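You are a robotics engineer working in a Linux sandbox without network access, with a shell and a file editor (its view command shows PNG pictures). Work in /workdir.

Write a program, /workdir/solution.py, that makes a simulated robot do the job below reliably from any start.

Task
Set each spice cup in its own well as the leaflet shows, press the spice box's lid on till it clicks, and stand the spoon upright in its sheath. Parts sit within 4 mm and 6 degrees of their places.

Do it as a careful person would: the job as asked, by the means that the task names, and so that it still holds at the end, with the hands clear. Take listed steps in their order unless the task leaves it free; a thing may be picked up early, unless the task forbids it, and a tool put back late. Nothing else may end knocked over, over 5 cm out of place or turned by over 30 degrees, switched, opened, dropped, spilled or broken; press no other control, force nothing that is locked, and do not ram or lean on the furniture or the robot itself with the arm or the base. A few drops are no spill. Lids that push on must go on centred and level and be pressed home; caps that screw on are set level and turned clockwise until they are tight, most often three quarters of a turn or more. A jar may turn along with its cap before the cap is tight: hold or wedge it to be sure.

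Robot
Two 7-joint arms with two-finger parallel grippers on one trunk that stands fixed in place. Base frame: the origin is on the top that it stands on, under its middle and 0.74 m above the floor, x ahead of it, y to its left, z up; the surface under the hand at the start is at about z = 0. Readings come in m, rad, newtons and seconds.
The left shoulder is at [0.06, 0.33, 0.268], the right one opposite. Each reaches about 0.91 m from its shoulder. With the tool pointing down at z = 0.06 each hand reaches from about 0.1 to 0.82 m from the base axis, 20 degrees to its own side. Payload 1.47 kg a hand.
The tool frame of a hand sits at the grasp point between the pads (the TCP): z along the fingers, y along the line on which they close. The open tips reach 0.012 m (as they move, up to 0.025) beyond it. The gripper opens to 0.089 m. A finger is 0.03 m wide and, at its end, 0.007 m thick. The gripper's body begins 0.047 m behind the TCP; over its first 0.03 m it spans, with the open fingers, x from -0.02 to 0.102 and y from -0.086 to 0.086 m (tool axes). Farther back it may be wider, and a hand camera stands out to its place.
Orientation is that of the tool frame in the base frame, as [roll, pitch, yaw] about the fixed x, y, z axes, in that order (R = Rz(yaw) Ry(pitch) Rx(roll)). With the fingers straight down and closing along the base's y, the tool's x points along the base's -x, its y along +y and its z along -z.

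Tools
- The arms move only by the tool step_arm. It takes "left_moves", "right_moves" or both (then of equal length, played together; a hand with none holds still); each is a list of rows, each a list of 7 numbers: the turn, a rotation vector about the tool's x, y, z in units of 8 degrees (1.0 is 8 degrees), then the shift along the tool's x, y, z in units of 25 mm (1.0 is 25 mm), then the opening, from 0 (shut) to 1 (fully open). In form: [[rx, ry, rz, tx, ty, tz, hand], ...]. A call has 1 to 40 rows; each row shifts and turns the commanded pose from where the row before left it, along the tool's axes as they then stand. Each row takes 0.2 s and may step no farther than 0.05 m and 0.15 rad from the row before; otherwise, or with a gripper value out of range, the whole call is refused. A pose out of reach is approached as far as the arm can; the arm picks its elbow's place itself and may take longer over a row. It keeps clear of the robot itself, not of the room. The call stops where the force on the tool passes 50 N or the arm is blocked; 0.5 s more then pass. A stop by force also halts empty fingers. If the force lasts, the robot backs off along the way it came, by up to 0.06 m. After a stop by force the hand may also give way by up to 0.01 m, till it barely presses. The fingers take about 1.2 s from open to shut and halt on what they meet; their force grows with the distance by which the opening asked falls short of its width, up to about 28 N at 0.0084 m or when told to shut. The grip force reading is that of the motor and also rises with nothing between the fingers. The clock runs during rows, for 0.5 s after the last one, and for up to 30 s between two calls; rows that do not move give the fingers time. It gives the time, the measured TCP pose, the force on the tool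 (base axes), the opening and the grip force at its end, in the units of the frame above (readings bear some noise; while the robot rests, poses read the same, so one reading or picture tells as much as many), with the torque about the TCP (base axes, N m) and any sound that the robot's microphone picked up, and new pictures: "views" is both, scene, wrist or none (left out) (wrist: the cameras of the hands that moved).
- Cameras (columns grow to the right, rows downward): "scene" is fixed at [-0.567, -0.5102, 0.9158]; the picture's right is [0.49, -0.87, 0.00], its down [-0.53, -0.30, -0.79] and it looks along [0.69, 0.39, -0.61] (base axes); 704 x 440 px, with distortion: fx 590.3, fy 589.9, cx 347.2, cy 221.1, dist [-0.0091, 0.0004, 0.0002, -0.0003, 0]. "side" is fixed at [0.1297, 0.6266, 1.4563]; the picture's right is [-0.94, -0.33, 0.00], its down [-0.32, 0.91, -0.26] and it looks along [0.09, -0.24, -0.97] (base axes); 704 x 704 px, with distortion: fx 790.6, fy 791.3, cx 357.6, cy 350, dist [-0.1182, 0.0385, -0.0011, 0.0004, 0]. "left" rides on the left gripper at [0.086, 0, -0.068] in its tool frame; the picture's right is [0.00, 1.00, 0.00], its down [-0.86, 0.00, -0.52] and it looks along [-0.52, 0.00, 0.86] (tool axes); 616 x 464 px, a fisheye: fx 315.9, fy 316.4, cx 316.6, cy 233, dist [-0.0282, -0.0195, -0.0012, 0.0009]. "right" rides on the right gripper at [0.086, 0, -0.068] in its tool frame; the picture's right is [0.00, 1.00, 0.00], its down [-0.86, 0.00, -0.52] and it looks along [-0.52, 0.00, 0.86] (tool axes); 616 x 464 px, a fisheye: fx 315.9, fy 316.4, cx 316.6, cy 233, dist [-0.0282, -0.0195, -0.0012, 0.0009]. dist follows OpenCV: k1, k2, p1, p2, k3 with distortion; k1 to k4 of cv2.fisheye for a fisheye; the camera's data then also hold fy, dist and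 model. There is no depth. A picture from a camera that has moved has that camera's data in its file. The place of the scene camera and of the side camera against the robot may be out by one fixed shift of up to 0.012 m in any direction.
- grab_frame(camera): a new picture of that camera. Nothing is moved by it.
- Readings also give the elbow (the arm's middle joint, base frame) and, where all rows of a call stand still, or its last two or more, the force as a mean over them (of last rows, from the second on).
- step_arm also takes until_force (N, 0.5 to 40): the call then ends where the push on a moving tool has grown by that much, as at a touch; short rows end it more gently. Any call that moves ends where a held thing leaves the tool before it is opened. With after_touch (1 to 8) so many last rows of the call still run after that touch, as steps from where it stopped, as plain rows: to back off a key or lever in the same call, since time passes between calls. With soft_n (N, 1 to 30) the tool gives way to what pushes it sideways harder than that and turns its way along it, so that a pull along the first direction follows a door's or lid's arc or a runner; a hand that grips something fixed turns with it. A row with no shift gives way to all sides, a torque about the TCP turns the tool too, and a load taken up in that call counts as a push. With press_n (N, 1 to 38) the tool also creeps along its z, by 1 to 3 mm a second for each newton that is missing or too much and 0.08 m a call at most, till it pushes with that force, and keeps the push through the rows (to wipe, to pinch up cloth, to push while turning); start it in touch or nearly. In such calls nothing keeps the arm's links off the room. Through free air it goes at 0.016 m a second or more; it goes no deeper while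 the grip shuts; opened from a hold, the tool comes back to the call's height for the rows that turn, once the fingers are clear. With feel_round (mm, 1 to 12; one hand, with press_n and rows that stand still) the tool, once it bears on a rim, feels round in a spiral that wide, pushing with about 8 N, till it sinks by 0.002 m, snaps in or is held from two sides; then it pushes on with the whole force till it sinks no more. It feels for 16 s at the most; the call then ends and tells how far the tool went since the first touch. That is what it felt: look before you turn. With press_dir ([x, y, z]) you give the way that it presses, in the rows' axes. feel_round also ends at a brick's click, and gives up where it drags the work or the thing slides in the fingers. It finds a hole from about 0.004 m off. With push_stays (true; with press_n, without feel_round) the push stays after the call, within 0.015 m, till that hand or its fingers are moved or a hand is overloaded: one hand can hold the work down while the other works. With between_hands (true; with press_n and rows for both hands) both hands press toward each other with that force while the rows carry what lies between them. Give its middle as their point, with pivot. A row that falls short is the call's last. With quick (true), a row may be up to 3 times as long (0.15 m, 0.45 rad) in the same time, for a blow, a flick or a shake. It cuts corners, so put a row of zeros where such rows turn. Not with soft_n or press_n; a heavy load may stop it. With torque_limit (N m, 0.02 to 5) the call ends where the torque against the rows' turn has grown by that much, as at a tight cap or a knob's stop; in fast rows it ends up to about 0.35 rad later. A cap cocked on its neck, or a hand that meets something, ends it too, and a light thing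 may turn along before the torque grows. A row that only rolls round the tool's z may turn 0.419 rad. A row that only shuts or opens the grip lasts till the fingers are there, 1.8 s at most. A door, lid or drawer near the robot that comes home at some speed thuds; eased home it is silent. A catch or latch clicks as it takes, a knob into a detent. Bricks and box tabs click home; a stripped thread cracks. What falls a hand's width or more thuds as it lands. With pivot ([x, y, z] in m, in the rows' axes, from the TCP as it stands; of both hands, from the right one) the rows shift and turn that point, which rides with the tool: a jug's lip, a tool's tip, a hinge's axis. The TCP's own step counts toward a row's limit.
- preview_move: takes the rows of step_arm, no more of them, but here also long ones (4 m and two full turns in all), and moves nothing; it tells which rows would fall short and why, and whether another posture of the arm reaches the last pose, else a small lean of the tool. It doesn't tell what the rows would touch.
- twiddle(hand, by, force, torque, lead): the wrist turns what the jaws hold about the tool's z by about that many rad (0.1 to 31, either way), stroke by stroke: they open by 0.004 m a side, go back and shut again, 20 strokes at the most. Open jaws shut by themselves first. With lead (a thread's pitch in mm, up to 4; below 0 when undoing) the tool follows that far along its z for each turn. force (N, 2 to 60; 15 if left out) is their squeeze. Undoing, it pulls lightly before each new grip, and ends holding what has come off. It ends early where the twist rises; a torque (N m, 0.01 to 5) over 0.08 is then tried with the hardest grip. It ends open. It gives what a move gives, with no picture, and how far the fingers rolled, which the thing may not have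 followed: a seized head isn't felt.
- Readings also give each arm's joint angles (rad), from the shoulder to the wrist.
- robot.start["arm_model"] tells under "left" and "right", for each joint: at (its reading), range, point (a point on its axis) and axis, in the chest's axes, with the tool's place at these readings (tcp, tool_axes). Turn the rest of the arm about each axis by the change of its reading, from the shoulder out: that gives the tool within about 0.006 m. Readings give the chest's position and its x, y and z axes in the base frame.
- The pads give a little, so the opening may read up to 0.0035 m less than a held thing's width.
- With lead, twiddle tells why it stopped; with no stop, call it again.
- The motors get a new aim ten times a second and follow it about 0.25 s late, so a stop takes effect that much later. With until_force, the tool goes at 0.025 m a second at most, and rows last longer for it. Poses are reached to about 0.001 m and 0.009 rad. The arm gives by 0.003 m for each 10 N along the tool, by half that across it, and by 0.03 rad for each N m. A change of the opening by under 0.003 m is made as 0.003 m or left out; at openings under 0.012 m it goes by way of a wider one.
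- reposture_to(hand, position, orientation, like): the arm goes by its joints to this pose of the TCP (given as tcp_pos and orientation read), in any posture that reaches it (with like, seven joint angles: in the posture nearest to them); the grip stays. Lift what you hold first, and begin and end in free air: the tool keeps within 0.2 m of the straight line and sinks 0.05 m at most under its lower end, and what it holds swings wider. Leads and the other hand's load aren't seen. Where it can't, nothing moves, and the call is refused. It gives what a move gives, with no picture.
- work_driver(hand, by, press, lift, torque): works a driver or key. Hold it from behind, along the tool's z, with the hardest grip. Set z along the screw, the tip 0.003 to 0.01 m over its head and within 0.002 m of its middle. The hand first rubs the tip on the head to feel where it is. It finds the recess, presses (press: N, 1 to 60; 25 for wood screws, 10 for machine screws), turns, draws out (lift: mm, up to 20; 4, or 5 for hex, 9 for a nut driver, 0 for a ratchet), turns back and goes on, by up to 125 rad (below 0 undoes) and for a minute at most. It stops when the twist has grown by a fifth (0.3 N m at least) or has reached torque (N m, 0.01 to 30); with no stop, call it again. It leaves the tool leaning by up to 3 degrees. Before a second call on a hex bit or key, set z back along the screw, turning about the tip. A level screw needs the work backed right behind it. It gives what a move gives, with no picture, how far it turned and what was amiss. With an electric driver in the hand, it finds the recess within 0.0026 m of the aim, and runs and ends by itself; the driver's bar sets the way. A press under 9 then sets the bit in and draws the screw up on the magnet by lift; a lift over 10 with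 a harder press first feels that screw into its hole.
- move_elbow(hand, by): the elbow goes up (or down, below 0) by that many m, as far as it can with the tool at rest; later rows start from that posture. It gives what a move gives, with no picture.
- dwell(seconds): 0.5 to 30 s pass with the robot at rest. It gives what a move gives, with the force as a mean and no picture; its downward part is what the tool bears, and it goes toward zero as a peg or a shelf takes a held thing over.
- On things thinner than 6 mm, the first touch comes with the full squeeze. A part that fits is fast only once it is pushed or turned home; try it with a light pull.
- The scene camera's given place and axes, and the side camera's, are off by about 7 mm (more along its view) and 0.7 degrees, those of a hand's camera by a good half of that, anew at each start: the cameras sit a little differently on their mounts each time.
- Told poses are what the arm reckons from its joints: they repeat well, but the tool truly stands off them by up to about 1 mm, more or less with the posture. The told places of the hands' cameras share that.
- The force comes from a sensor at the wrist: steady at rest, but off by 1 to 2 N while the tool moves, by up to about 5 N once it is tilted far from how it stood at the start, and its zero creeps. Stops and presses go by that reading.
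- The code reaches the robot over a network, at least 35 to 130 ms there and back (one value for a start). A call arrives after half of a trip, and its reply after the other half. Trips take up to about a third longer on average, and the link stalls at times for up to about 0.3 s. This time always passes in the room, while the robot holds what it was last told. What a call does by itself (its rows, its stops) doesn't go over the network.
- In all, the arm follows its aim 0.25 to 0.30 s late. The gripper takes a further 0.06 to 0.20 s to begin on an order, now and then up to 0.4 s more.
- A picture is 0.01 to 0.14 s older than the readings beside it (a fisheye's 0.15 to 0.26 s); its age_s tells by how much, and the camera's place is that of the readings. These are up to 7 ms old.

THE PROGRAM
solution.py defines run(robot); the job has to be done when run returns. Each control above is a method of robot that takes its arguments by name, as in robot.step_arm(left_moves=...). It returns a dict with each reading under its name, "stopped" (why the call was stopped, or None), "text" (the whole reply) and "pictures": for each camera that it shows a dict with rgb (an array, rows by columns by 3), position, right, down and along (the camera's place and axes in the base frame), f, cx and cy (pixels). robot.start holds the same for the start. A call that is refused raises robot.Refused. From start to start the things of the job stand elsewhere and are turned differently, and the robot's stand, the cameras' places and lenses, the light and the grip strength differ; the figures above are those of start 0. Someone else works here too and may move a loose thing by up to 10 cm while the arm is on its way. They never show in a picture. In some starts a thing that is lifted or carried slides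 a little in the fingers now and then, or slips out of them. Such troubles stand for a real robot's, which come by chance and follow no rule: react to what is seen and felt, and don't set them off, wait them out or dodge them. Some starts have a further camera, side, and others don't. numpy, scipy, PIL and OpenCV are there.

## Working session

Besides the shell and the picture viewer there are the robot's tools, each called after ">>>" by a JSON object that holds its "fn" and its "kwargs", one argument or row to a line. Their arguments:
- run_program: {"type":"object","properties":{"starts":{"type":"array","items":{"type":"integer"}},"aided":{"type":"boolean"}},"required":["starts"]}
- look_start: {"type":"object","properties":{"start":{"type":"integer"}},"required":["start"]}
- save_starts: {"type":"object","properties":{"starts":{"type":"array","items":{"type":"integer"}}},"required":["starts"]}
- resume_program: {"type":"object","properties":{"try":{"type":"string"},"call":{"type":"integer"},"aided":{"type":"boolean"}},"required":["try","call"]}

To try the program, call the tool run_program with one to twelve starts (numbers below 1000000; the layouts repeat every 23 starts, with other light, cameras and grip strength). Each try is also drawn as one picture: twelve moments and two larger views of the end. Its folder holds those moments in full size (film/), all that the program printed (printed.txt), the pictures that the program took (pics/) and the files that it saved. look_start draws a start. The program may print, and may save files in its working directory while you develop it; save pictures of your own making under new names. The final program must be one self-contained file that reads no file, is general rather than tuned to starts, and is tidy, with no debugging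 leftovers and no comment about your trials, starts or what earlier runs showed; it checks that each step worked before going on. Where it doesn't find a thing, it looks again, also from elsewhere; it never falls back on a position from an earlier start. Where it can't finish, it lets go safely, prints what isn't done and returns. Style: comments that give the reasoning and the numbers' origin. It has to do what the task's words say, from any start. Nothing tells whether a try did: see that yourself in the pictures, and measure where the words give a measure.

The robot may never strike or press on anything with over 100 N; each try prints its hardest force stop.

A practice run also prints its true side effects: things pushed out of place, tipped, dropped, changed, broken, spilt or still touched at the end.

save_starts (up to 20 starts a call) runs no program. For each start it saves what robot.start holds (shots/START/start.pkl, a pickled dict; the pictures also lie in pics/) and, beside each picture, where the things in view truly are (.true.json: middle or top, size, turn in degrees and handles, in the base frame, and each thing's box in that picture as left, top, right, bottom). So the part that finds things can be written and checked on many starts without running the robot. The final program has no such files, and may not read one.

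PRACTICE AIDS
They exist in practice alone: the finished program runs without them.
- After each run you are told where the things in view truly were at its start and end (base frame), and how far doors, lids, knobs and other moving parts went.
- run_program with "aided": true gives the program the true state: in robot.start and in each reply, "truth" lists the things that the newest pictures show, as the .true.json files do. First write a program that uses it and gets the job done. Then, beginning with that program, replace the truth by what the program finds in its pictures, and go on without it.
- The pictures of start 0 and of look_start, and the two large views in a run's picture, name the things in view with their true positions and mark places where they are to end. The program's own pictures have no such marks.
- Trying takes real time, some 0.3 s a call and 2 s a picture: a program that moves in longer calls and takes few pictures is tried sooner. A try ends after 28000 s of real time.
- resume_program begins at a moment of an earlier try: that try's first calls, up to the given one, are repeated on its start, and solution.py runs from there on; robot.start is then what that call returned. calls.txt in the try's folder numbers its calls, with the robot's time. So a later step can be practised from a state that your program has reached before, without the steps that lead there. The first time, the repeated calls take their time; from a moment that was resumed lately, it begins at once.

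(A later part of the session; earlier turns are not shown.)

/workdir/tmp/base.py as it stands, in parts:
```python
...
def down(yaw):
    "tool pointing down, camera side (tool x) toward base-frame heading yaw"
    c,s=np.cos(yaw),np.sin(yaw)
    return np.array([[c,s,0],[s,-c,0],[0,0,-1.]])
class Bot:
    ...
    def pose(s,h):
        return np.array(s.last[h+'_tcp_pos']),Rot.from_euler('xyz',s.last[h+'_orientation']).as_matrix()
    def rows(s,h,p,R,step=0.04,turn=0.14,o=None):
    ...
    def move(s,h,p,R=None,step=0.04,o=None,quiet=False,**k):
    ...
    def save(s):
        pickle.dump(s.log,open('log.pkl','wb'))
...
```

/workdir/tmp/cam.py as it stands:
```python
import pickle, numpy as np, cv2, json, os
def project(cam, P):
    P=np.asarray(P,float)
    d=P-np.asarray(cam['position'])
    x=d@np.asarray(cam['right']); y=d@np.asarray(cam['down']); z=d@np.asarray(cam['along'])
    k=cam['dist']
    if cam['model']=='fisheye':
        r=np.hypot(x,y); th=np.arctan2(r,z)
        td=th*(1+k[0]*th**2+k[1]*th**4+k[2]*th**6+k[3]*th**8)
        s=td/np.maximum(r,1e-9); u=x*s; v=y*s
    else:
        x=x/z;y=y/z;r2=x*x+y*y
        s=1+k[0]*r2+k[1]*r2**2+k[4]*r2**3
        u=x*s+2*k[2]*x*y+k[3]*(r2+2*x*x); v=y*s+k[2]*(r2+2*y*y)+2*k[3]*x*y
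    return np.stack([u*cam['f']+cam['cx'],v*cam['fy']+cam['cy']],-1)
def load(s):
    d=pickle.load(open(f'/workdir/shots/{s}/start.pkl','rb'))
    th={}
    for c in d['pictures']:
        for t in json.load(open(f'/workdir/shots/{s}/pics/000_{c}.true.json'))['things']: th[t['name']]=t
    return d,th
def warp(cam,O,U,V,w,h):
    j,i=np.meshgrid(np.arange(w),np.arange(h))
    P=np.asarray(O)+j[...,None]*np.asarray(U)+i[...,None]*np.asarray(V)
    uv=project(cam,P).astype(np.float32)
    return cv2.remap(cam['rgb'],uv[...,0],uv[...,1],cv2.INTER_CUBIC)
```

>>> {"fn": "run_program", "kwargs": {
  "starts": [0],
  "aided": true
}}

```text
start 0: the program ran to its end; ended at 20 s after 18 calls; force stops 0; side effects: none; picture: runs/003_start0/film.png
truly, at the start (base frame, m): spice box middle [0.392, 0.109, 0.02], turned 142.0 degrees; salt cup middle [0.242, 0.343, 0.021], turned -137.0 degrees; turmeric cup middle [0.089, -0.164, 0.021], turned 105.0 degrees; chilli cup middle [0.12, 0.004, 0.021], turned 160.0 degrees; cardamom cup middle [0.532, 0.589, 0.021], turned -73.0 degrees; mustard seed cup middle [0.045, 0.154, 0.021], turned -125.0 degrees; coriander cup middle [0.25, 0.012, 0.021], turned -38.0 degrees; cumin cup middle [0.167, 0.301, 0.021], turned 143.0 degrees; spice spoon middle [0.474, 0.497, 0.055], turned -118.0 degrees; spice box lid middle [0.598, 0.287, 0.027], turned -136.0 degrees; spoon stand middle [0.474, 0.497, 0.014], turned -118.0 degrees; leaflet middle [0.593, -0.042, 0.133], turned -135.0 degrees
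truly, at the end (base frame, m): spice box middle [0.392, 0.109, 0.02], turned 142.0 degrees; salt cup middle [0.242, 0.343, 0.021], turned -137.0 degrees; turmeric cup middle [0.089, -0.164, 0.021], turned 105.0 degrees; chilli cup middle [0.12, 0.004, 0.021], turned 160.0 degrees; cardamom cup middle [0.532, 0.589, 0.021], turned -73.0 degrees; mustard seed cup middle [0.045, 0.154, 0.021], turned -125.0 degrees; coriander cup middle [0.25, 0.012, 0.021], turned -38.0 degrees; cumin cup middle [0.167, 0.301, 0.021], turned 143.0 degrees; spice spoon middle [0.474, 0.497, 0.055], turned -118.0 degrees; spice box lid middle [0.598, 0.287, 0.027], turned -136.0 degrees; spoon stand middle [0.474, 0.497, 0.014], turned -118.0 degrees; leaflet middle [0.593, -0.042, 0.133], turned -135.0 degrees
, 'centre': [0.25, 0.012, 0.021], 'size': [0.052, 0.051, 0.042], 'yaw': -38.0, 'tilt': 0, 'foot_top_z': [0.0, 0.042]}, {'name': 'cumin cup', 'centre': [0.167, 0.301, 0.021], 'size': [0.052, 0.051, 0.042], 'yaw': 143.0, 'tilt': 0, 'foot_top_z': [0.0, 0.042]}, {'name': 'spice spoon', 'centre': [0.474, 0.497, 0.055], 'size': [0.019, 0.01, 0.101], 'yaw': -118.0, 'tilt': 0, 'foot_top_z': [0.004, 0.105]}, {'name': 'spice box lid', 'centre': [0.598, 0.287, 0.027], 'size': [0.21, 0.21, 0.054], 'yaw': -136.0, 'tilt': 0, 'foot_top_z': [0.0, 0.054]}, {'name': 'leaflet', 'centre': [0.593, -0.042, 0.133], 'size': [0.42, 0.193, 0.265], 'yaw': -135.0, 'tilt': 0, 'foot_top_z': [0.0, 0.265]}], 'pictures': 0}
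left -> [0.3798 0.109  0.1246] err mm [0.3 0.2 0.4] rot [-0.001  0.003  0.   ] J [-0.97, -1.098, 1.374, 2.384, 1.103, 1.361, 2.93] el [-0.042, 0.089, 0.4101] F [0.0, -0.1, 0.3] w 0.0887 None t 4.1
left -> [0.3834 0.1176 0.1246] err mm [-0.3 -0.8 -0.3] rot [-0.006 -0.002  0.001] J [-0.942, -0.963, 1.386, 2.409, 1.019, 1.237, 2.18] el [-0.036, 0.1101, 0.4433] F [0.0, 0.0, 0.0] w 0.0887 None t 5.9
left -> [0.392  0.1212 0.1246] err mm [ 0.7  0.4 -0.4] rot [ 0.006 -0.002 -0.003] J [-0.953, -0.787, 1.41, 2.403, 0.899, 1.114, 1.457] el [-0.015, 0.1361, 0.481] F [-0.2, 0.2, -0.1] w 0.0887 None t 7.8
left -> [0.45 0.25 0.2 ] err mm [ 0.  -0.9  0. ] rot [-0.004 -0.001  0.002] J [-1.173, -0.672, 1.194, 2.297, 0.668, 1.218, 1.234] el [0.0401, 0.1569, 0.5089] F [0.0, -0.1, 0.0] w 0.0887 None t 10.0
left -> [0.5857 0.2993 0.1332] err mm [-0.6 -0.2 -0.5] rot [0.004 0.    0.002] J [-1.991, -0.815, 1.798, 1.892, 0.869, 1.194, 1.843] el [0.197, 0.1487, 0.4609] F [-0.3, 0.0, -0.1] w 0.0887 None t 11.9
left -> [0.5  0.4  0.22] err mm [0.  1.5 0.6] rot [-0.003 -0.    -0.002] J [-1.759, -0.653, 1.356, 2.098, 0.668, 1.279, 1.676] el [0.142, 0.1729, 0.5082] F [-0.1, -0.3, 0.0] w 0.0887 None t 14.2
left -> [0.48   0.491  0.1504] err mm [-0.6 -0.9 -0.4] rot [ 0.002 -0.002  0.001] J [-2.065, -0.599, 1.567, 2.197, 0.7, 1.07, 1.471] el [0.185, 0.21, 0.51] F [-0.5, 0.0, -0.1] w 0.0887 None t 15.4
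left -> [0.468  0.491  0.1504] err mm [ 0.5  0.7 -0.3] rot [ 0.001 -0.002  0.   ] J [-1.988, -0.183, 1.581, 2.269, 0.241, 0.887, 0.227] el [0.13, 0.3019, 0.556] F [0.1, -0.2, -0.2] w 0.0887 None t 18.4
left -> [0.5443 0.6013 0.1432] err mm [ 0.6 -0.3  0.5] rot [ 0.001 -0.002  0.001] J [-2.812, -0.606, 2.129, 1.782, 0.578, 1.086, -0.103] el [0.2539, 0.3108, 0.4929] F [0.1, -0.2, -0.2] w 0.0887 None t 19.9
```

```bash
cd /workdir; ls runs/003_start0 runs/003_start0/*/ | head -70; cut -c1-330 runs/003_start0/printed.txt | head -4; cat runs/003_start0/calls.txt | cut -c1-200 | head -5; cat > tmp/sheet.py <<'E'
import sys, cv2, numpy as np, glob
def sheet(ims,out,cols=3,scale=1.0):
    if scale!=1: ims=[cv2.resize(i,None,fx=scale,fy=scale,interpolation=cv2.INTER_AREA if scale<1 else cv2.INTER_CUBIC) for i in ims]
    h=max(i.shape[0] for i in ims); w=max(i.shape[1] for i in ims)
    ims=[cv2.copyMakeBorder(i,0,h-i.shape[0],0,w-i.shape[1],0) for i in ims]
    while len(ims)%cols: ims.append(ims[0]*0)
    cv2.imwrite(out,np.vstack([np.hstack(ims[i:i+cols]) for i in range(0,len(ims),cols)]))
if __name__=='__main__':
    fs=sys.argv[4:]
    ims=[]
    for f in fs:
        im=cv2.imread(f); cv2.putText(im,f.split('/')[-1][:-4],(5,20),0,0.6,(0,255,255),2); ims.append(im)
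    sheet(ims,sys.argv[1],int(sys.argv[2]),float(sys.argv[3]))
E
python3 tmp/sheet.py tmp/a.png 3 1 $(ls runs/003_start0/pics/*left.png | tail -8)
```

```text
runs/003_start0:
calls.txt
film
film.png
log.pkl
pics
printed.txt
solution.py

runs/003_start0/film/:
00_0s.png
01_0s.png
02_6s.png
03_6s.png
04_6s.png
05_12s.png
06_12s.png
07_18s.png
08_18s.png
09_18s.png
10_20s.png
11_20s.png

runs/003_start0/pics/:
000_left.json
000_left.png
000_right.json
000_right.png
000_scene.json
000_scene.png
000_side.json
000_side.png
002_left.json
002_left.png
004_left.json
004_left.png
007_left.json
007_left.png
009_left.json
009_left.png
013_left.json
013_left.png
016_left.json
016_left.png
019_left.json
019_left.png
021_left.json
021_left.png
<class 'list'> ['spice box', 'salt cup', 'turmeric cup', 'chilli cup', 'cardamom cup', 'mustard seed cup', 'coriander cup', 'cumin cup', 'spice spoon', 'spice box lid', 'spoon stand', 'leaflet']
left -> [0.3229 0.109  0.2188] err mm [-0.1  0.1 -0.2] rot [-0.002  0.    -0.001] J [-0.705, -1.101, 1.038, 2.396, 0.874, 1.546, 3.06] el [-0.1, 0.134, 0.424] F [0.0, 0.0, 0.3] w 0.0887 None t 2.8
{'stopped': None, 'text': 'taken', 'taken': '', 'truth': [{'name': 'spice box', 'centre': [0.392, 0.109, 0.02], 'size': [0.235, 0.206, 0.04], 'yaw': 142.0, 'tilt': 0, 'foot_top_z': [0.0, 0.04]}, {'name': 'salt cup', 'centre': [0.242, 0.343, 0.021], 'size': [0.052, 0.051, 0.042], 'yaw': -137.0, 'tilt': 0, 'foot_top_z': [0.0, 0.04
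left -> [0.3798 0.109  0.1246] err mm [0.3 0.2 0.4] rot [-0.001  0.003  0.   ] J [-0.97, -1.098, 1.374, 2.384, 1.103, 1.361, 2.93] el [-0.042, 0.089, 0.4101] F [0.0, -0.1, 0.3] w 0.0887 None t 4.1
1 2.8 s step_arm
2 2.9 s grab_frame
3 4.1 s step_arm
4 4.1 s grab_frame
5 5.9 s step_arm
```

View /workdir/tmp/a.png

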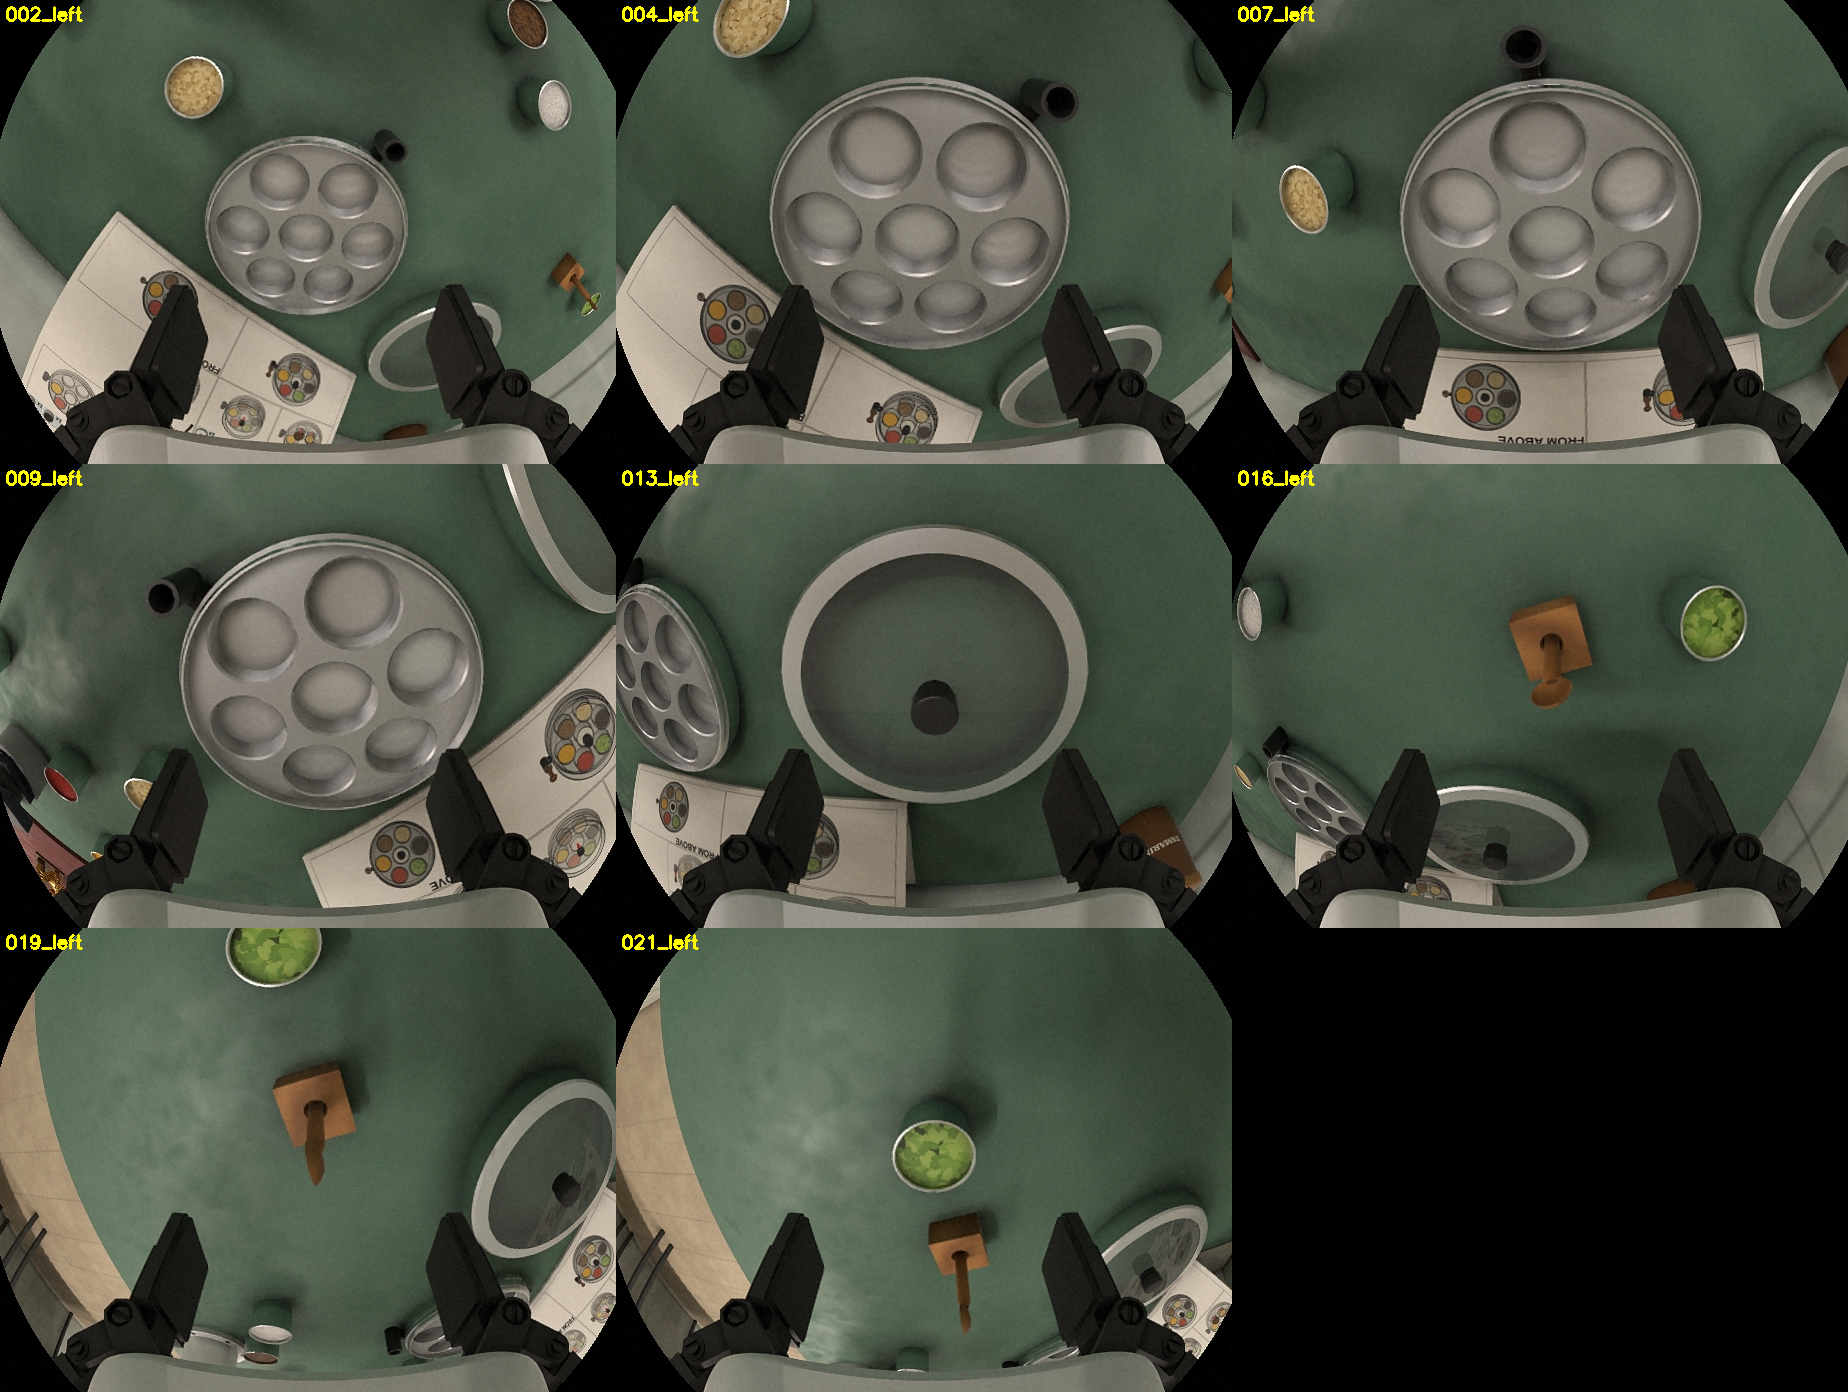

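```bash
cd /workdir; python3 - <<'E'
import cv2,numpy as np
a=cv2.imread('runs/003_start0/pics/007_left.png')[15:365,150:490]
b=cv2.imread('runs/003_start0/pics/004_left.png')[40:390,140:480]
cv2.imwrite('tmp/a.png',cv2.resize(np.hstack([a,b]),None,fx=2.6,fy=2.6,interpolation=cv2.INTER_CUBIC))
E
```

```text
(no output)
```

View /workdir/tmp/a.png

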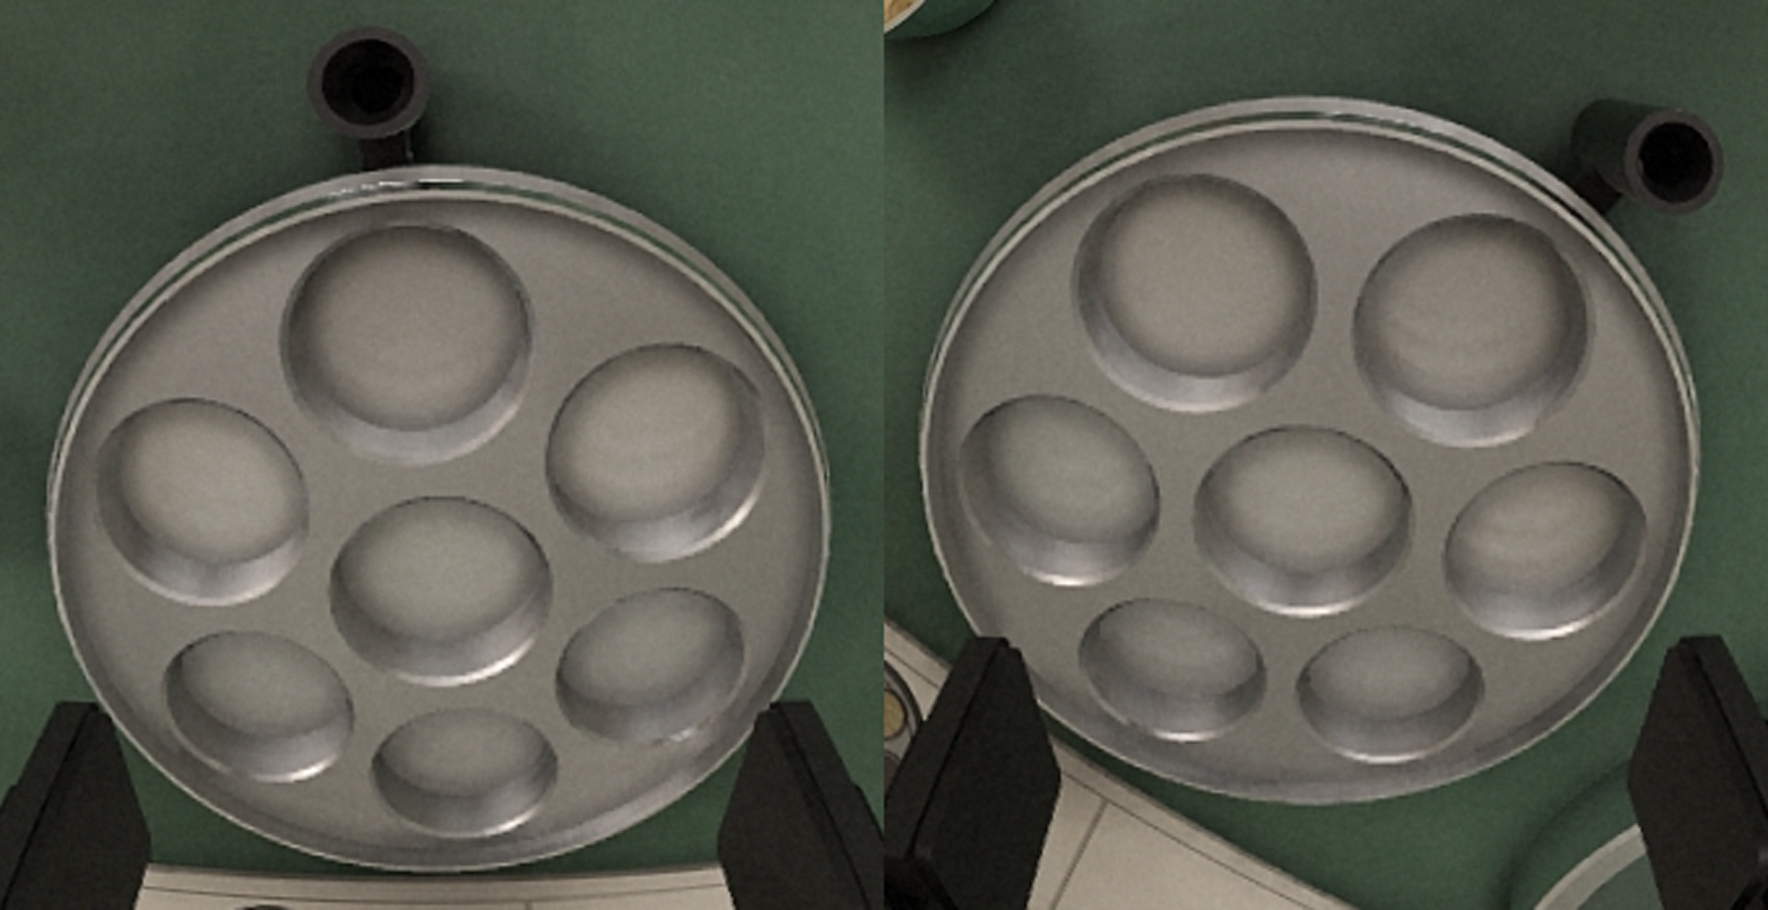

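```bash
cd /workdir; cat > tmp/geo.py <<'E'
import pickle, numpy as np, cv2
from scipy.spatial.transform import Rotation as Rot
from scipy.optimize import least_squares
from scipy.ndimage import map_coordinates, gaussian_filter1d
from cam import project
def corr(cam,m):
    R=np.array([cam['right'],cam['down'],cam['along']]).T
    c=dict(cam); c['position']=np.array(cam['position'])+R@m[:3]
    R=R@Rot.from_rotvec(m[3:6]).as_matrix(); c['right'],c['down'],c['along']=R.T
    if len(m)>6: c['f']=cam['f']*(1+m[6]); c['fy']=cam['fy']*(1+m[6])
    return c
def back(cam,uv,z):
    x=(uv[...,0]-cam['cx'])/cam['f']; y=(uv[...,1]-cam['cy'])/cam['fy']; td=np.hypot(x,y); th=td.copy(); k=cam['dist']
    for _ in range(8): th=td/(1+k[0]*th**2+k[1]*th**4+k[2]*th**6+k[3]*th**8)
    s=np.sin(th)/np.maximum(td,1e-9)
    d=(x*s)[...,None]*cam['right']+(y*s)[...,None]*cam['down']+np.cos(th)[...,None]*cam['along']
    t=(z-cam['position'][2])/d[...,2]
    return cam['position']+t[...,None]*d
def edges(cam,c,r,z,span,kind,n=48):
    g=cam['rgb'].astype(float).mean(2)
    a=np.arange(n)*2*np.pi/n; o=np.linspace(-span,span,int(span/0.0001)*2+1)
    P=np.stack([c[0]+np.cos(a)[:,None]*(r+o),c[1]+np.sin(a)[:,None]*(r+o),np.full((n,len(o)),z)],-1)
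    uv=project(cam,P); v=map_coordinates(g,[uv[...,1],uv[...,0]],order=1)
    if kind=='ridge': s=-gaussian_filter1d(v,5,axis=1,order=2)
    else:
        s=gaussian_filter1d(v,4,axis=1,order=1); s={'abs':abs(s),'up':s,'dn':-s}[kind]
    i=s[:,3:-3].argmax(1)+3
    return uv[np.arange(n),i]
if __name__=='__main__':
    L=pickle.load(open('../runs/003_start0/log.pkl','rb'))
    from cam import warp
    yaw=np.radians(142); c=np.array([0.392,0.109])-0.0145*np.array([np.cos(yaw),np.sin(yaw)])
    cams=[l['pic'] for l in L[:4]]
    # x,y,yaw, pitch, rw, zw, rr, zr, ds, rs_in, rs_out, m(6)
    x=np.r_[c,yaw,0.066,0.028,0.02,0.1,0.03,0.121,0.0085,0.011,0.04,np.zeros(7)]
    def circles(x):
        C=[(x[:2],x[4],x[5],'abs')]+[(x[:2]+x[3]*np.array([np.cos(x[2]+k*np.pi/3),np.sin(x[2]+k*np.pi/3)]),x[4],x[5],'abs') for k in range(6)]
        s=x[:2]+x[8]*np.array([np.cos(x[2]),np.sin(x[2])])
        return C+[(x[:2],x[6],x[7],'ridge'),(s,x[9],x[11],'up')]
    for span in [0.005,0.004,0.003,0.002,0.002,0.0015,0.0015]:
        obs=[[edges(corr(cm,x[12:]),c,r,z,span,k,96 if r>0.05 else 48) for c,r,z,k in circles(x)] for cm in cams]
        def res(x):
            out=[]
            for cm,ob in zip(cams,obs):
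                cc=corr(cm,x[12:])
                for (c,r,z,k),uv in zip(circles(x),ob):
                    out.append(np.linalg.norm(back(cc,uv,z)[:,:2]-c,axis=1)-r)
            return np.r_[np.concatenate(out)/0.0003,x[12:15]/0.004,x[15:18]/0.007,(x[11]-0.04)/1e-5,x[18]/1e-5]
        r=least_squares(res,x,loss='cauchy',x_scale=0.001); x=r.x
        print(np.round(x,4),np.median(abs(r.fun))*0.3)
    ims=[]
    for cm in cams[1:3]:
        cc=corr(cm,x[12:]); im=cv2.resize(cm['rgb'],None,fx=3,fy=3,interpolation=cv2.INTER_CUBIC)
        for c,r,z,k in circles(x):
            a=np.arange(40)*2*np.pi/40
            for u in project(cc,np.stack([c[0]+r*np.cos(a),c[1]+r*np.sin(a),a*0+z],-1)): cv2.circle(im,tuple(np.round(u*3+1).astype(int)),1,(255,0,0),-1)
        ims.append(im[45:1100,440:1440])
    cv2.imwrite('a.png',np.hstack(ims)[:,:,::-1])
    np.save('x0.npy',x)
E
cd tmp; python3 geo.py
```

```text
[ 4.0400e-01  1.0030e-01  2.4806e+00  6.5000e-02  2.8400e-02  2.2800e-02
  9.9000e-02  3.1800e-02  1.2290e-01  8.4000e-03  1.1910e-01  4.0000e-02
  1.0000e-04  8.0000e-04 -3.5000e-03 -5.9000e-03  6.6000e-03 -6.4000e-03
  0.0000e+00] 0.33381656077065974
[ 4.040000e-01  1.003000e-01  2.478800e+00  6.490000e-02  2.830000e-02
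  2.290000e-02  9.880000e-02  3.180000e-02  1.226000e-01  8.400000e-03
 -1.185423e+02  4.000000e-02 -2.000000e-04  6.000000e-04 -3.300000e-03
 -7.300000e-03  7.800000e-03 -3.900000e-03  0.000000e+00] 0.33208404864131746
[ 4.0400000e-01  1.0030000e-01  2.4785000e+00  6.4900000e-02
  2.8300000e-02  2.2900000e-02  9.8800000e-02  3.1800000e-02
  1.2270000e-01  8.4000000e-03  6.4027551e+03  4.0000000e-02
 -2.0000000e-04  6.0000000e-04 -3.3000000e-03 -7.1000000e-03
  7.8000000e-03 -3.8000000e-03  0.0000000e+00] 0.3237892210270341
[ 4.03900000e-01  1.00300000e-01  2.47870000e+00  6.49000000e-02
  2.83000000e-02  2.29000000e-02  9.89000000e-02  3.17000000e-02
  1.22700000e-01  8.40000000e-03  1.28055111e+05  4.00000000e-02
 -2.00000000e-04  7.00000000e-04 -3.30000000e-03 -6.30000000e-03
  7.90000000e-03 -4.00000000e-03  0.00000000e+00] 0.2881091559459679
[ 4.03900000e-01  1.00300000e-01  2.47880000e+00  6.49000000e-02
  2.83000000e-02  2.30000000e-02  9.89000000e-02  3.17000000e-02
  1.22700000e-01  8.40000000e-03  5.12220444e+05  4.00000000e-02
 -2.00000000e-04  7.00000000e-04 -3.20000000e-03 -6.40000000e-03
  7.80000000e-03 -4.10000000e-03  0.00000000e+00] 0.2938867445418381
[ 4.03900000e-01  1.00300000e-01  2.47870000e+00  6.49000000e-02
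  2.83000000e-02  2.30000000e-02  9.88000000e-02  3.16000000e-02
  1.22600000e-01  8.30000000e-03  6.35153351e+07  4.00000000e-02
 -2.00000000e-04  8.00000000e-04 -3.10000000e-03 -6.20000000e-03
  7.90000000e-03 -4.30000000e-03  0.00000000e+00] 0.264544446445315
[ 4.03900000e-01  1.00300000e-01  2.47880000e+00  6.49000000e-02
  2.83000000e-02  2.30000000e-02  9.88000000e-02  3.16000000e-02
  1.22600000e-01  8.40000000e-03  1.01624536e+09  4.00000000e-02
 -2.00000000e-04  8.00000000e-04 -3.10000000e-03 -6.20000000e-03
  7.90000000e-03 -4.40000000e-03  0.00000000e+00] 0.2836486475687374
```

View /workdir/tmp/a.png

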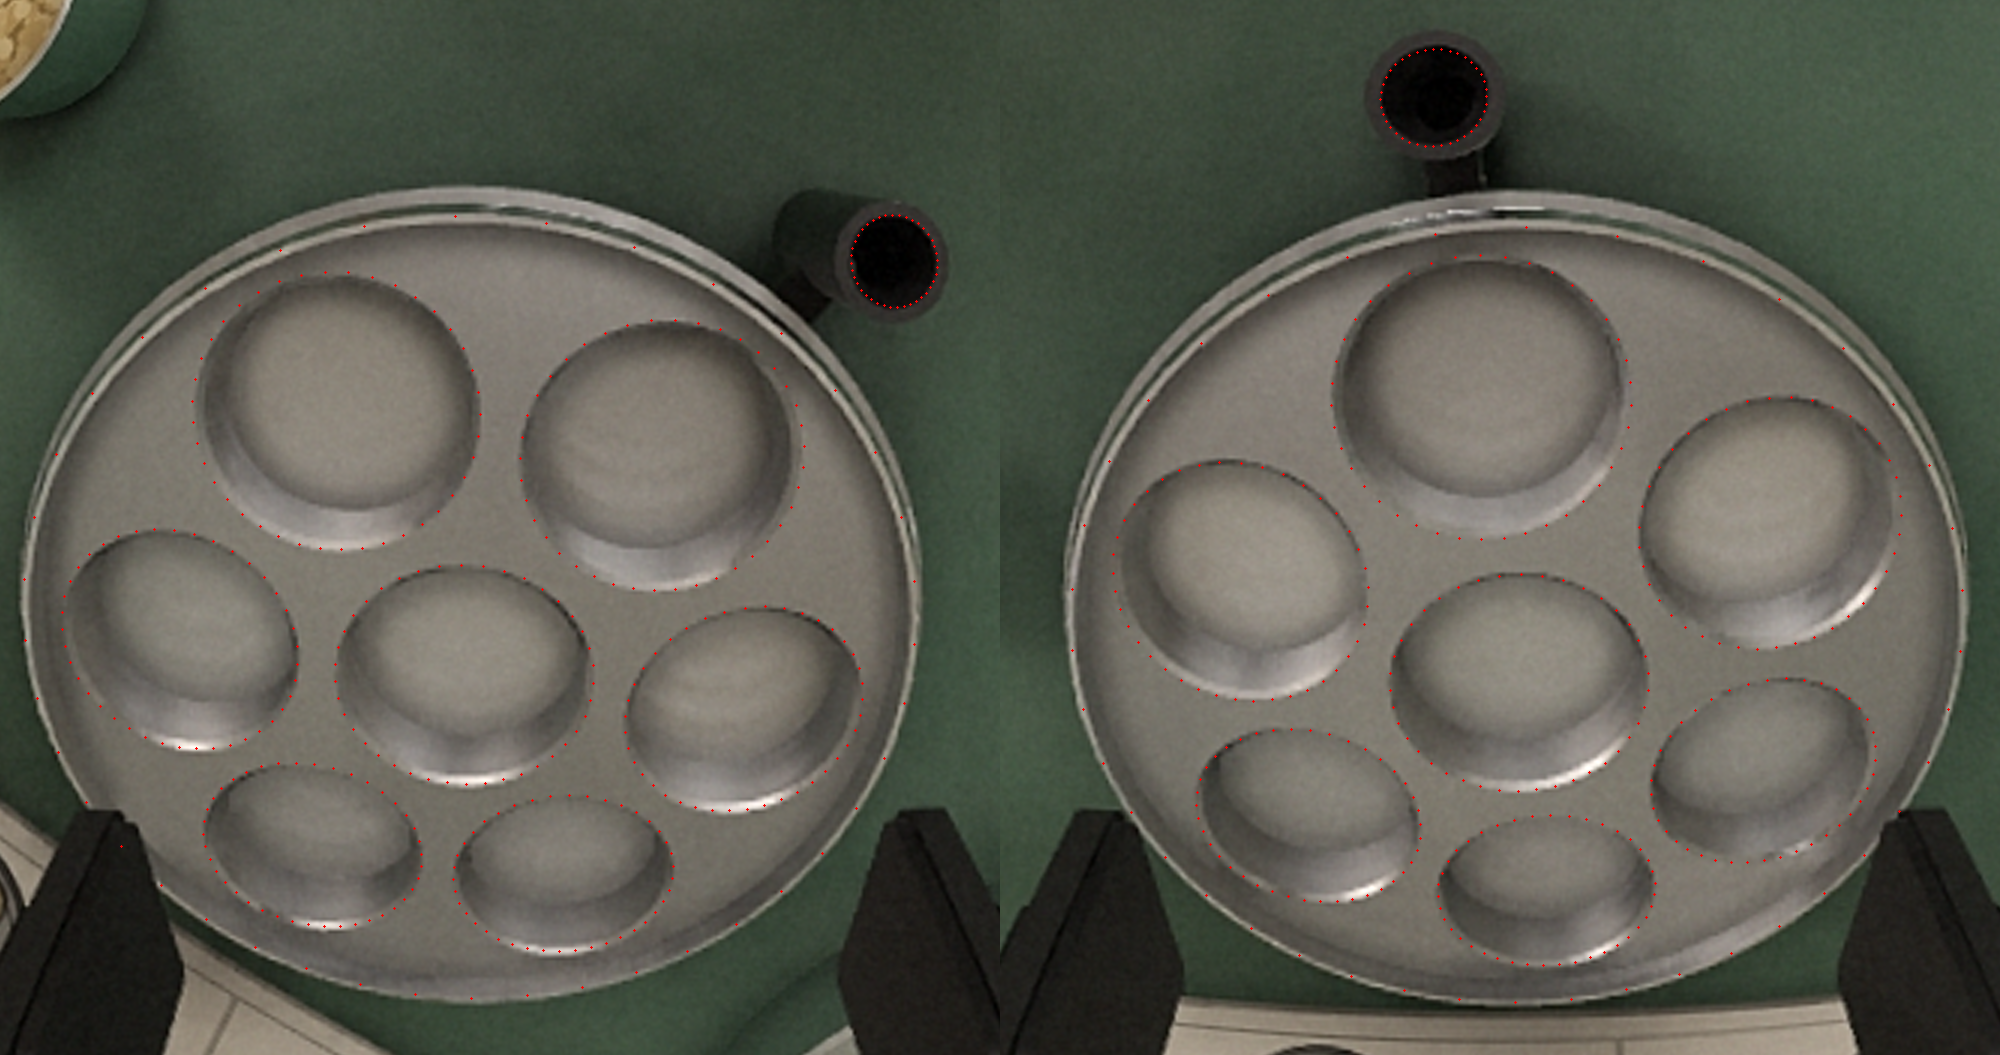

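```bash
cd /workdir/tmp; cat > kin.py <<'E'
import numpy as np
from scipy.spatial.transform import Rotation as Rot
class Chain:
    def __init__(s,start,h):
        m=start['arm_model'][h]; A=np.array(start['chest axes']).T; o=np.array(start['chest position'])
        s.at=np.array(m['at']); s.range=np.array(m['range']); s.point=np.array(m['point'])@A.T+o
        s.axis=np.array(m['axis'])@A.T; s.axis/=np.linalg.norm(s.axis,axis=1)[:,None]
        s.tcp=A@np.array(m['tcp'])+o; s.R=A@np.array(m['tool_axes']).T
    def frames(s,q):
        R=np.eye(3); t=np.zeros(3); out=[]
        for i in range(7):
            Q=Rot.from_rotvec(s.axis[i]*(q[i]-s.at[i])).as_matrix()
            t=t+R@(s.point[i]-Q@s.point[i]); R=R@Q; out.append((R,t))
        return out
    def fk(s,q):
        F=s.frames(q); P=np.array([R@p+t for (R,t),p in zip(F,s.point)]); A=np.array([R@a for (R,t),a in zip(F,s.axis)])
        R,t=F[-1]
        return R@s.tcp+t,R@s.R,P,A
E
python3 - <<'E'
from cam import *; from kin import *
np.set_printoptions(precision=4,suppress=True)
for s in (0,5):
  d,th=load(s)
  for h in ('left','right'):
    c=Chain(d,h); p,R,P,A=c.fk(np.zeros(7)); print(h,p,R.round(2).tolist()); print(np.c_[P-P[0],A.round(2)])
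    if s: break
ims=[]
for s,cn in [(8,'scene'),(3,'side'),(6,'side'),(9,'scene'),(5,'side'),(2,'scene')]:
    d,th=load(s); cam=d['pictures'][cn]; im=cam['rgb'].copy()
    def dot(P,col=(255,0,0)):
        for u in project(cam,np.atleast_2d(P)): cv2.circle(im,tuple(np.round(u).astype(int)),1,col,-1)
    a=np.arange(24)*np.pi/12
    for z,r in [(0,0.045),(0.05,0.045),(0.1,0.02),(0.3,0.02),(0.5,0.02),(0.7,0.02)]:
        dot(np.c_[r*np.cos(a),r*np.sin(a),a*0+z])
    dot([[x,0,0.1] for x in np.arange(-0.1,0.101,0.025)],(0,255,255))
    for y in (.33,-.33):
        for z,r in [(0,0.063),(0.15,0.05)]: dot(np.c_[0.06+r*np.cos(a),y+r*np.sin(a),a*0+z],(255,0,255))
    if im.shape[0]>440: im=im[150:590] if s!=5 else im[264:]
    ims.append(im[:,:,::-1])
from sheet import sheet
sheet(ims,'a.png',2)
E
```

```text
left [-0.0407  0.3297  1.1502] [[-1.0, 0.0, 0.0], [-0.0, -1.0, -0.0], [0.0, -0.0, 1.0]]
[[ 0.      0.      0.      0.      0.     -1.    ]
 [-0.      0.      0.     -0.      1.      0.    ]
 [ 0.     -0.      0.2931 -0.      0.     -1.    ]
 [ 0.0526 -0.      0.2931 -0.      1.      0.    ]
 [-0.0249 -0.      0.6355 -0.      0.     -1.    ]
 [-0.0249 -0.      0.6355 -0.      1.     -0.    ]
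 [-0.1008 -0.0001  0.7325 -0.      0.     -1.    ]]
right [-0.0409 -0.3302  1.1503] [[-1.0, -0.0, 0.0], [0.0, -1.0, 0.0], [0.0, 0.0, 1.0]]
[[ 0.      0.      0.      0.      0.      1.    ]
 [-0.      0.      0.      0.      1.     -0.    ]
 [ 0.     -0.      0.293   0.     -0.      1.    ]
 [ 0.0525  0.      0.293   0.      1.      0.    ]
 [-0.025   0.      0.6356  0.     -0.      1.    ]
 [-0.025   0.      0.6356  0.      1.      0.    ]
 [-0.1009 -0.      0.7326  0.      0.      1.    ]]
left [-0.0411  0.33    1.1502] [[-1.0, -0.0, -0.0], [0.0, -1.0, -0.0], [-0.0, -0.0, 1.0]]
[[ 0.      0.      0.      0.      0.     -1.    ]
 [ 0.      0.      0.      0.      1.      0.    ]
 [ 0.      0.      0.293   0.      0.     -1.    ]
 [ 0.0525  0.      0.293   0.      1.      0.    ]
 [-0.025   0.      0.6355  0.      0.     -1.    ]
 [-0.025   0.      0.6355  0.      1.      0.    ]
 [-0.1011  0.      0.7325  0.      0.     -1.    ]]
```

View /workdir/tmp/a.png

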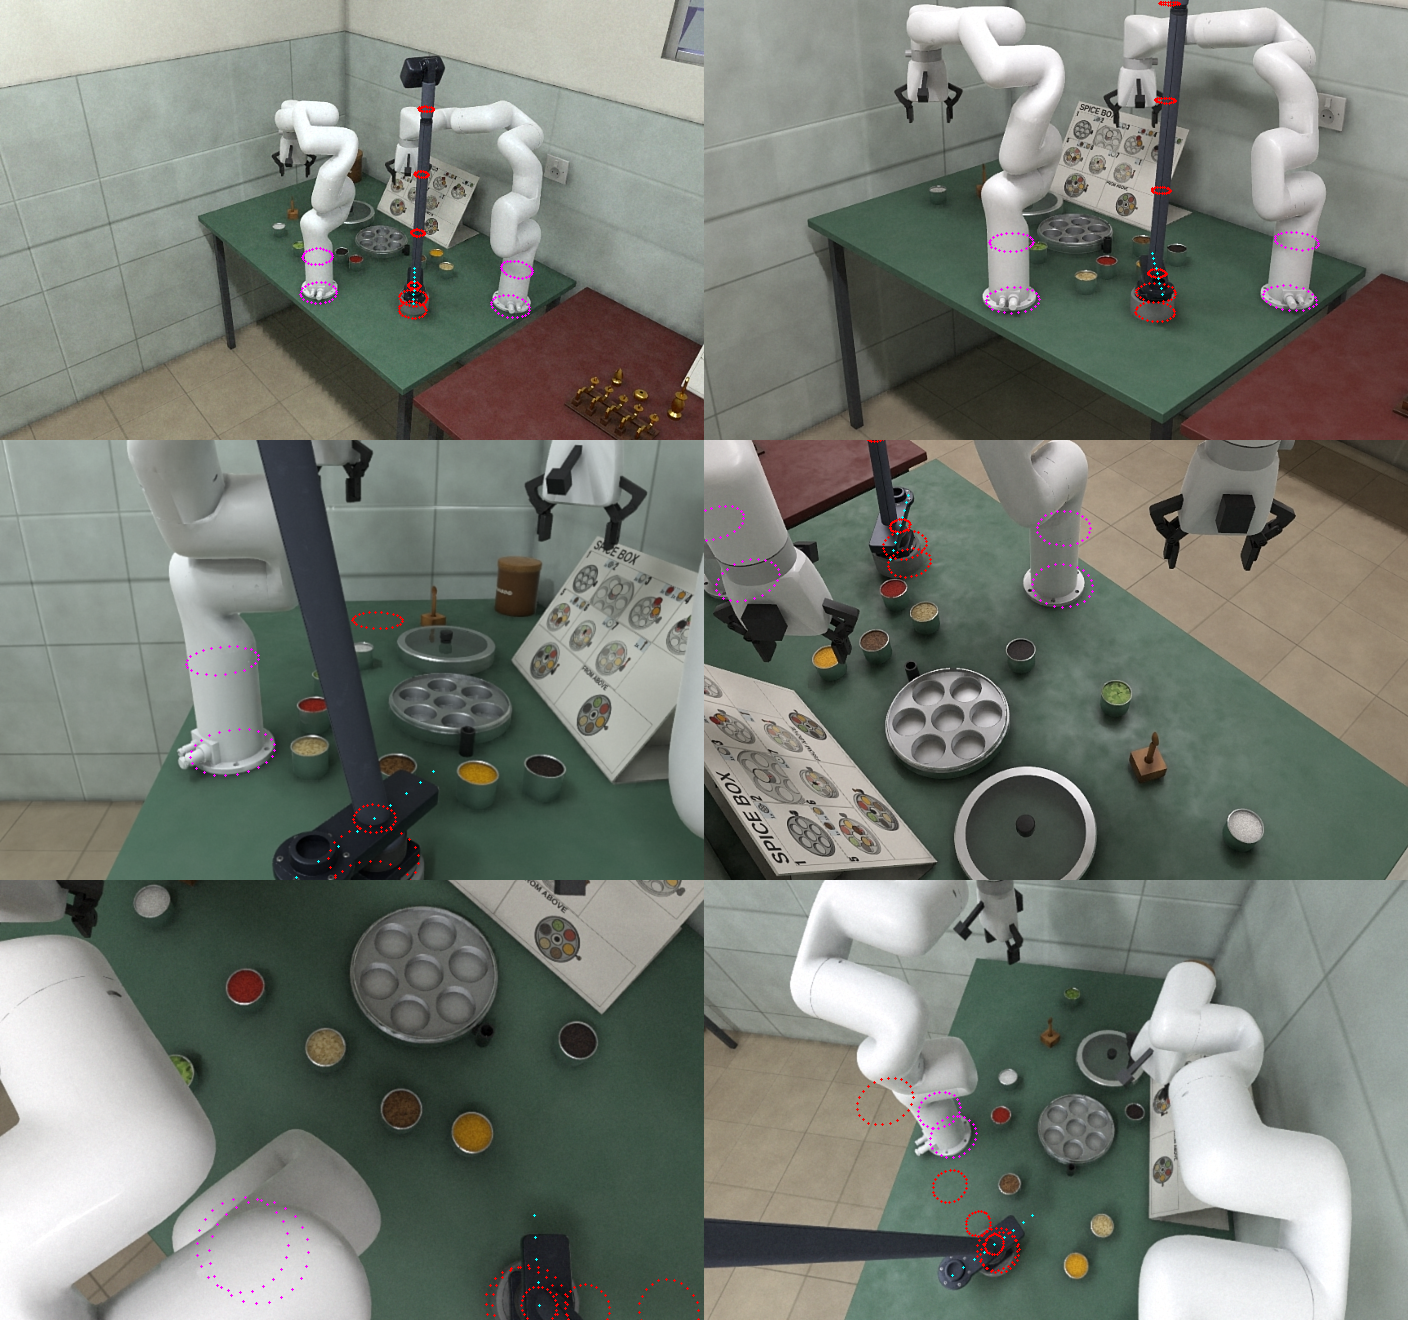

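```bash
cd /workdir; cat > tmp/e2.py <<'E'
def tilted(yaw,tilt):
    return down(yaw)@Rot.from_rotvec([0,-tilt,0]).as_matrix()
def run(robot):
    b=Bot(robot)
    b.move('right',[0.327,-0.33,0.36]); b.move('right',[0.27,-0.2,0.36])
    r=robot.reposture_to(hand='right',position=[0.27,-0.12,0.33],orientation=list(Rot.from_matrix(down(0.785)).as_euler('xyz')),like=[0.785,-0.3,0,2.2,0,1.2,0]); b.last=r; print(r['text'])
    r=robot.reposture_to(hand='left',position=[0.36,0.33,0.25],orientation=list(Rot.from_matrix(down(0)).as_euler('xyz')),like=[0,-0.3,0,2.2,0,1.2,0]); b.last=r; print(r['text'])
    def pv(h,p,R,via=None):
        p0,R0=b.pose(h); rows=[]
        for q in ([p[0],p[1],0.14],p):
            q=np.array(q)
            rows.append([float(x) for x in (*(Rot.from_matrix(R0.T@R).as_rotvec()/np.radians(8)),*(R0.T@(q-p0)/0.025),0.8)]); p0,R0=q,R
        try: r=robot.preview_move(**{h+'_moves':rows})
        except robot.Refused as e: return 'REF '+str(e)
        return r['text'].replace('\n',' ')
    print(tilted(0,0.3))
    for rr in (0.2,0.17,0.15,0.13,0.11):
        for yaw,tilt in ((0,0),(1.57,0),(-1.57,0),(0,0.2),(0,0.35),(0,0.5)):
            print('L',rr,yaw,tilt,pv('left',[0.06+rr,0.33,0.05],tilted(yaw,-tilt)))
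    b.move('left',[0.3,0.55,0.3],down(0.8))
    for p in ([0.167,0.301],[0.15,0.27],[0.10,0.21],[0.045,0.154],[0.08,0.05]):
        for yaw in (0,-0.8,0.8):
            print('R',p,yaw,pv('right',[*p,0.05],down(yaw)))
E
cat tmp/base.py tmp/e2.py > solution.py
```

```text
(no output)
```

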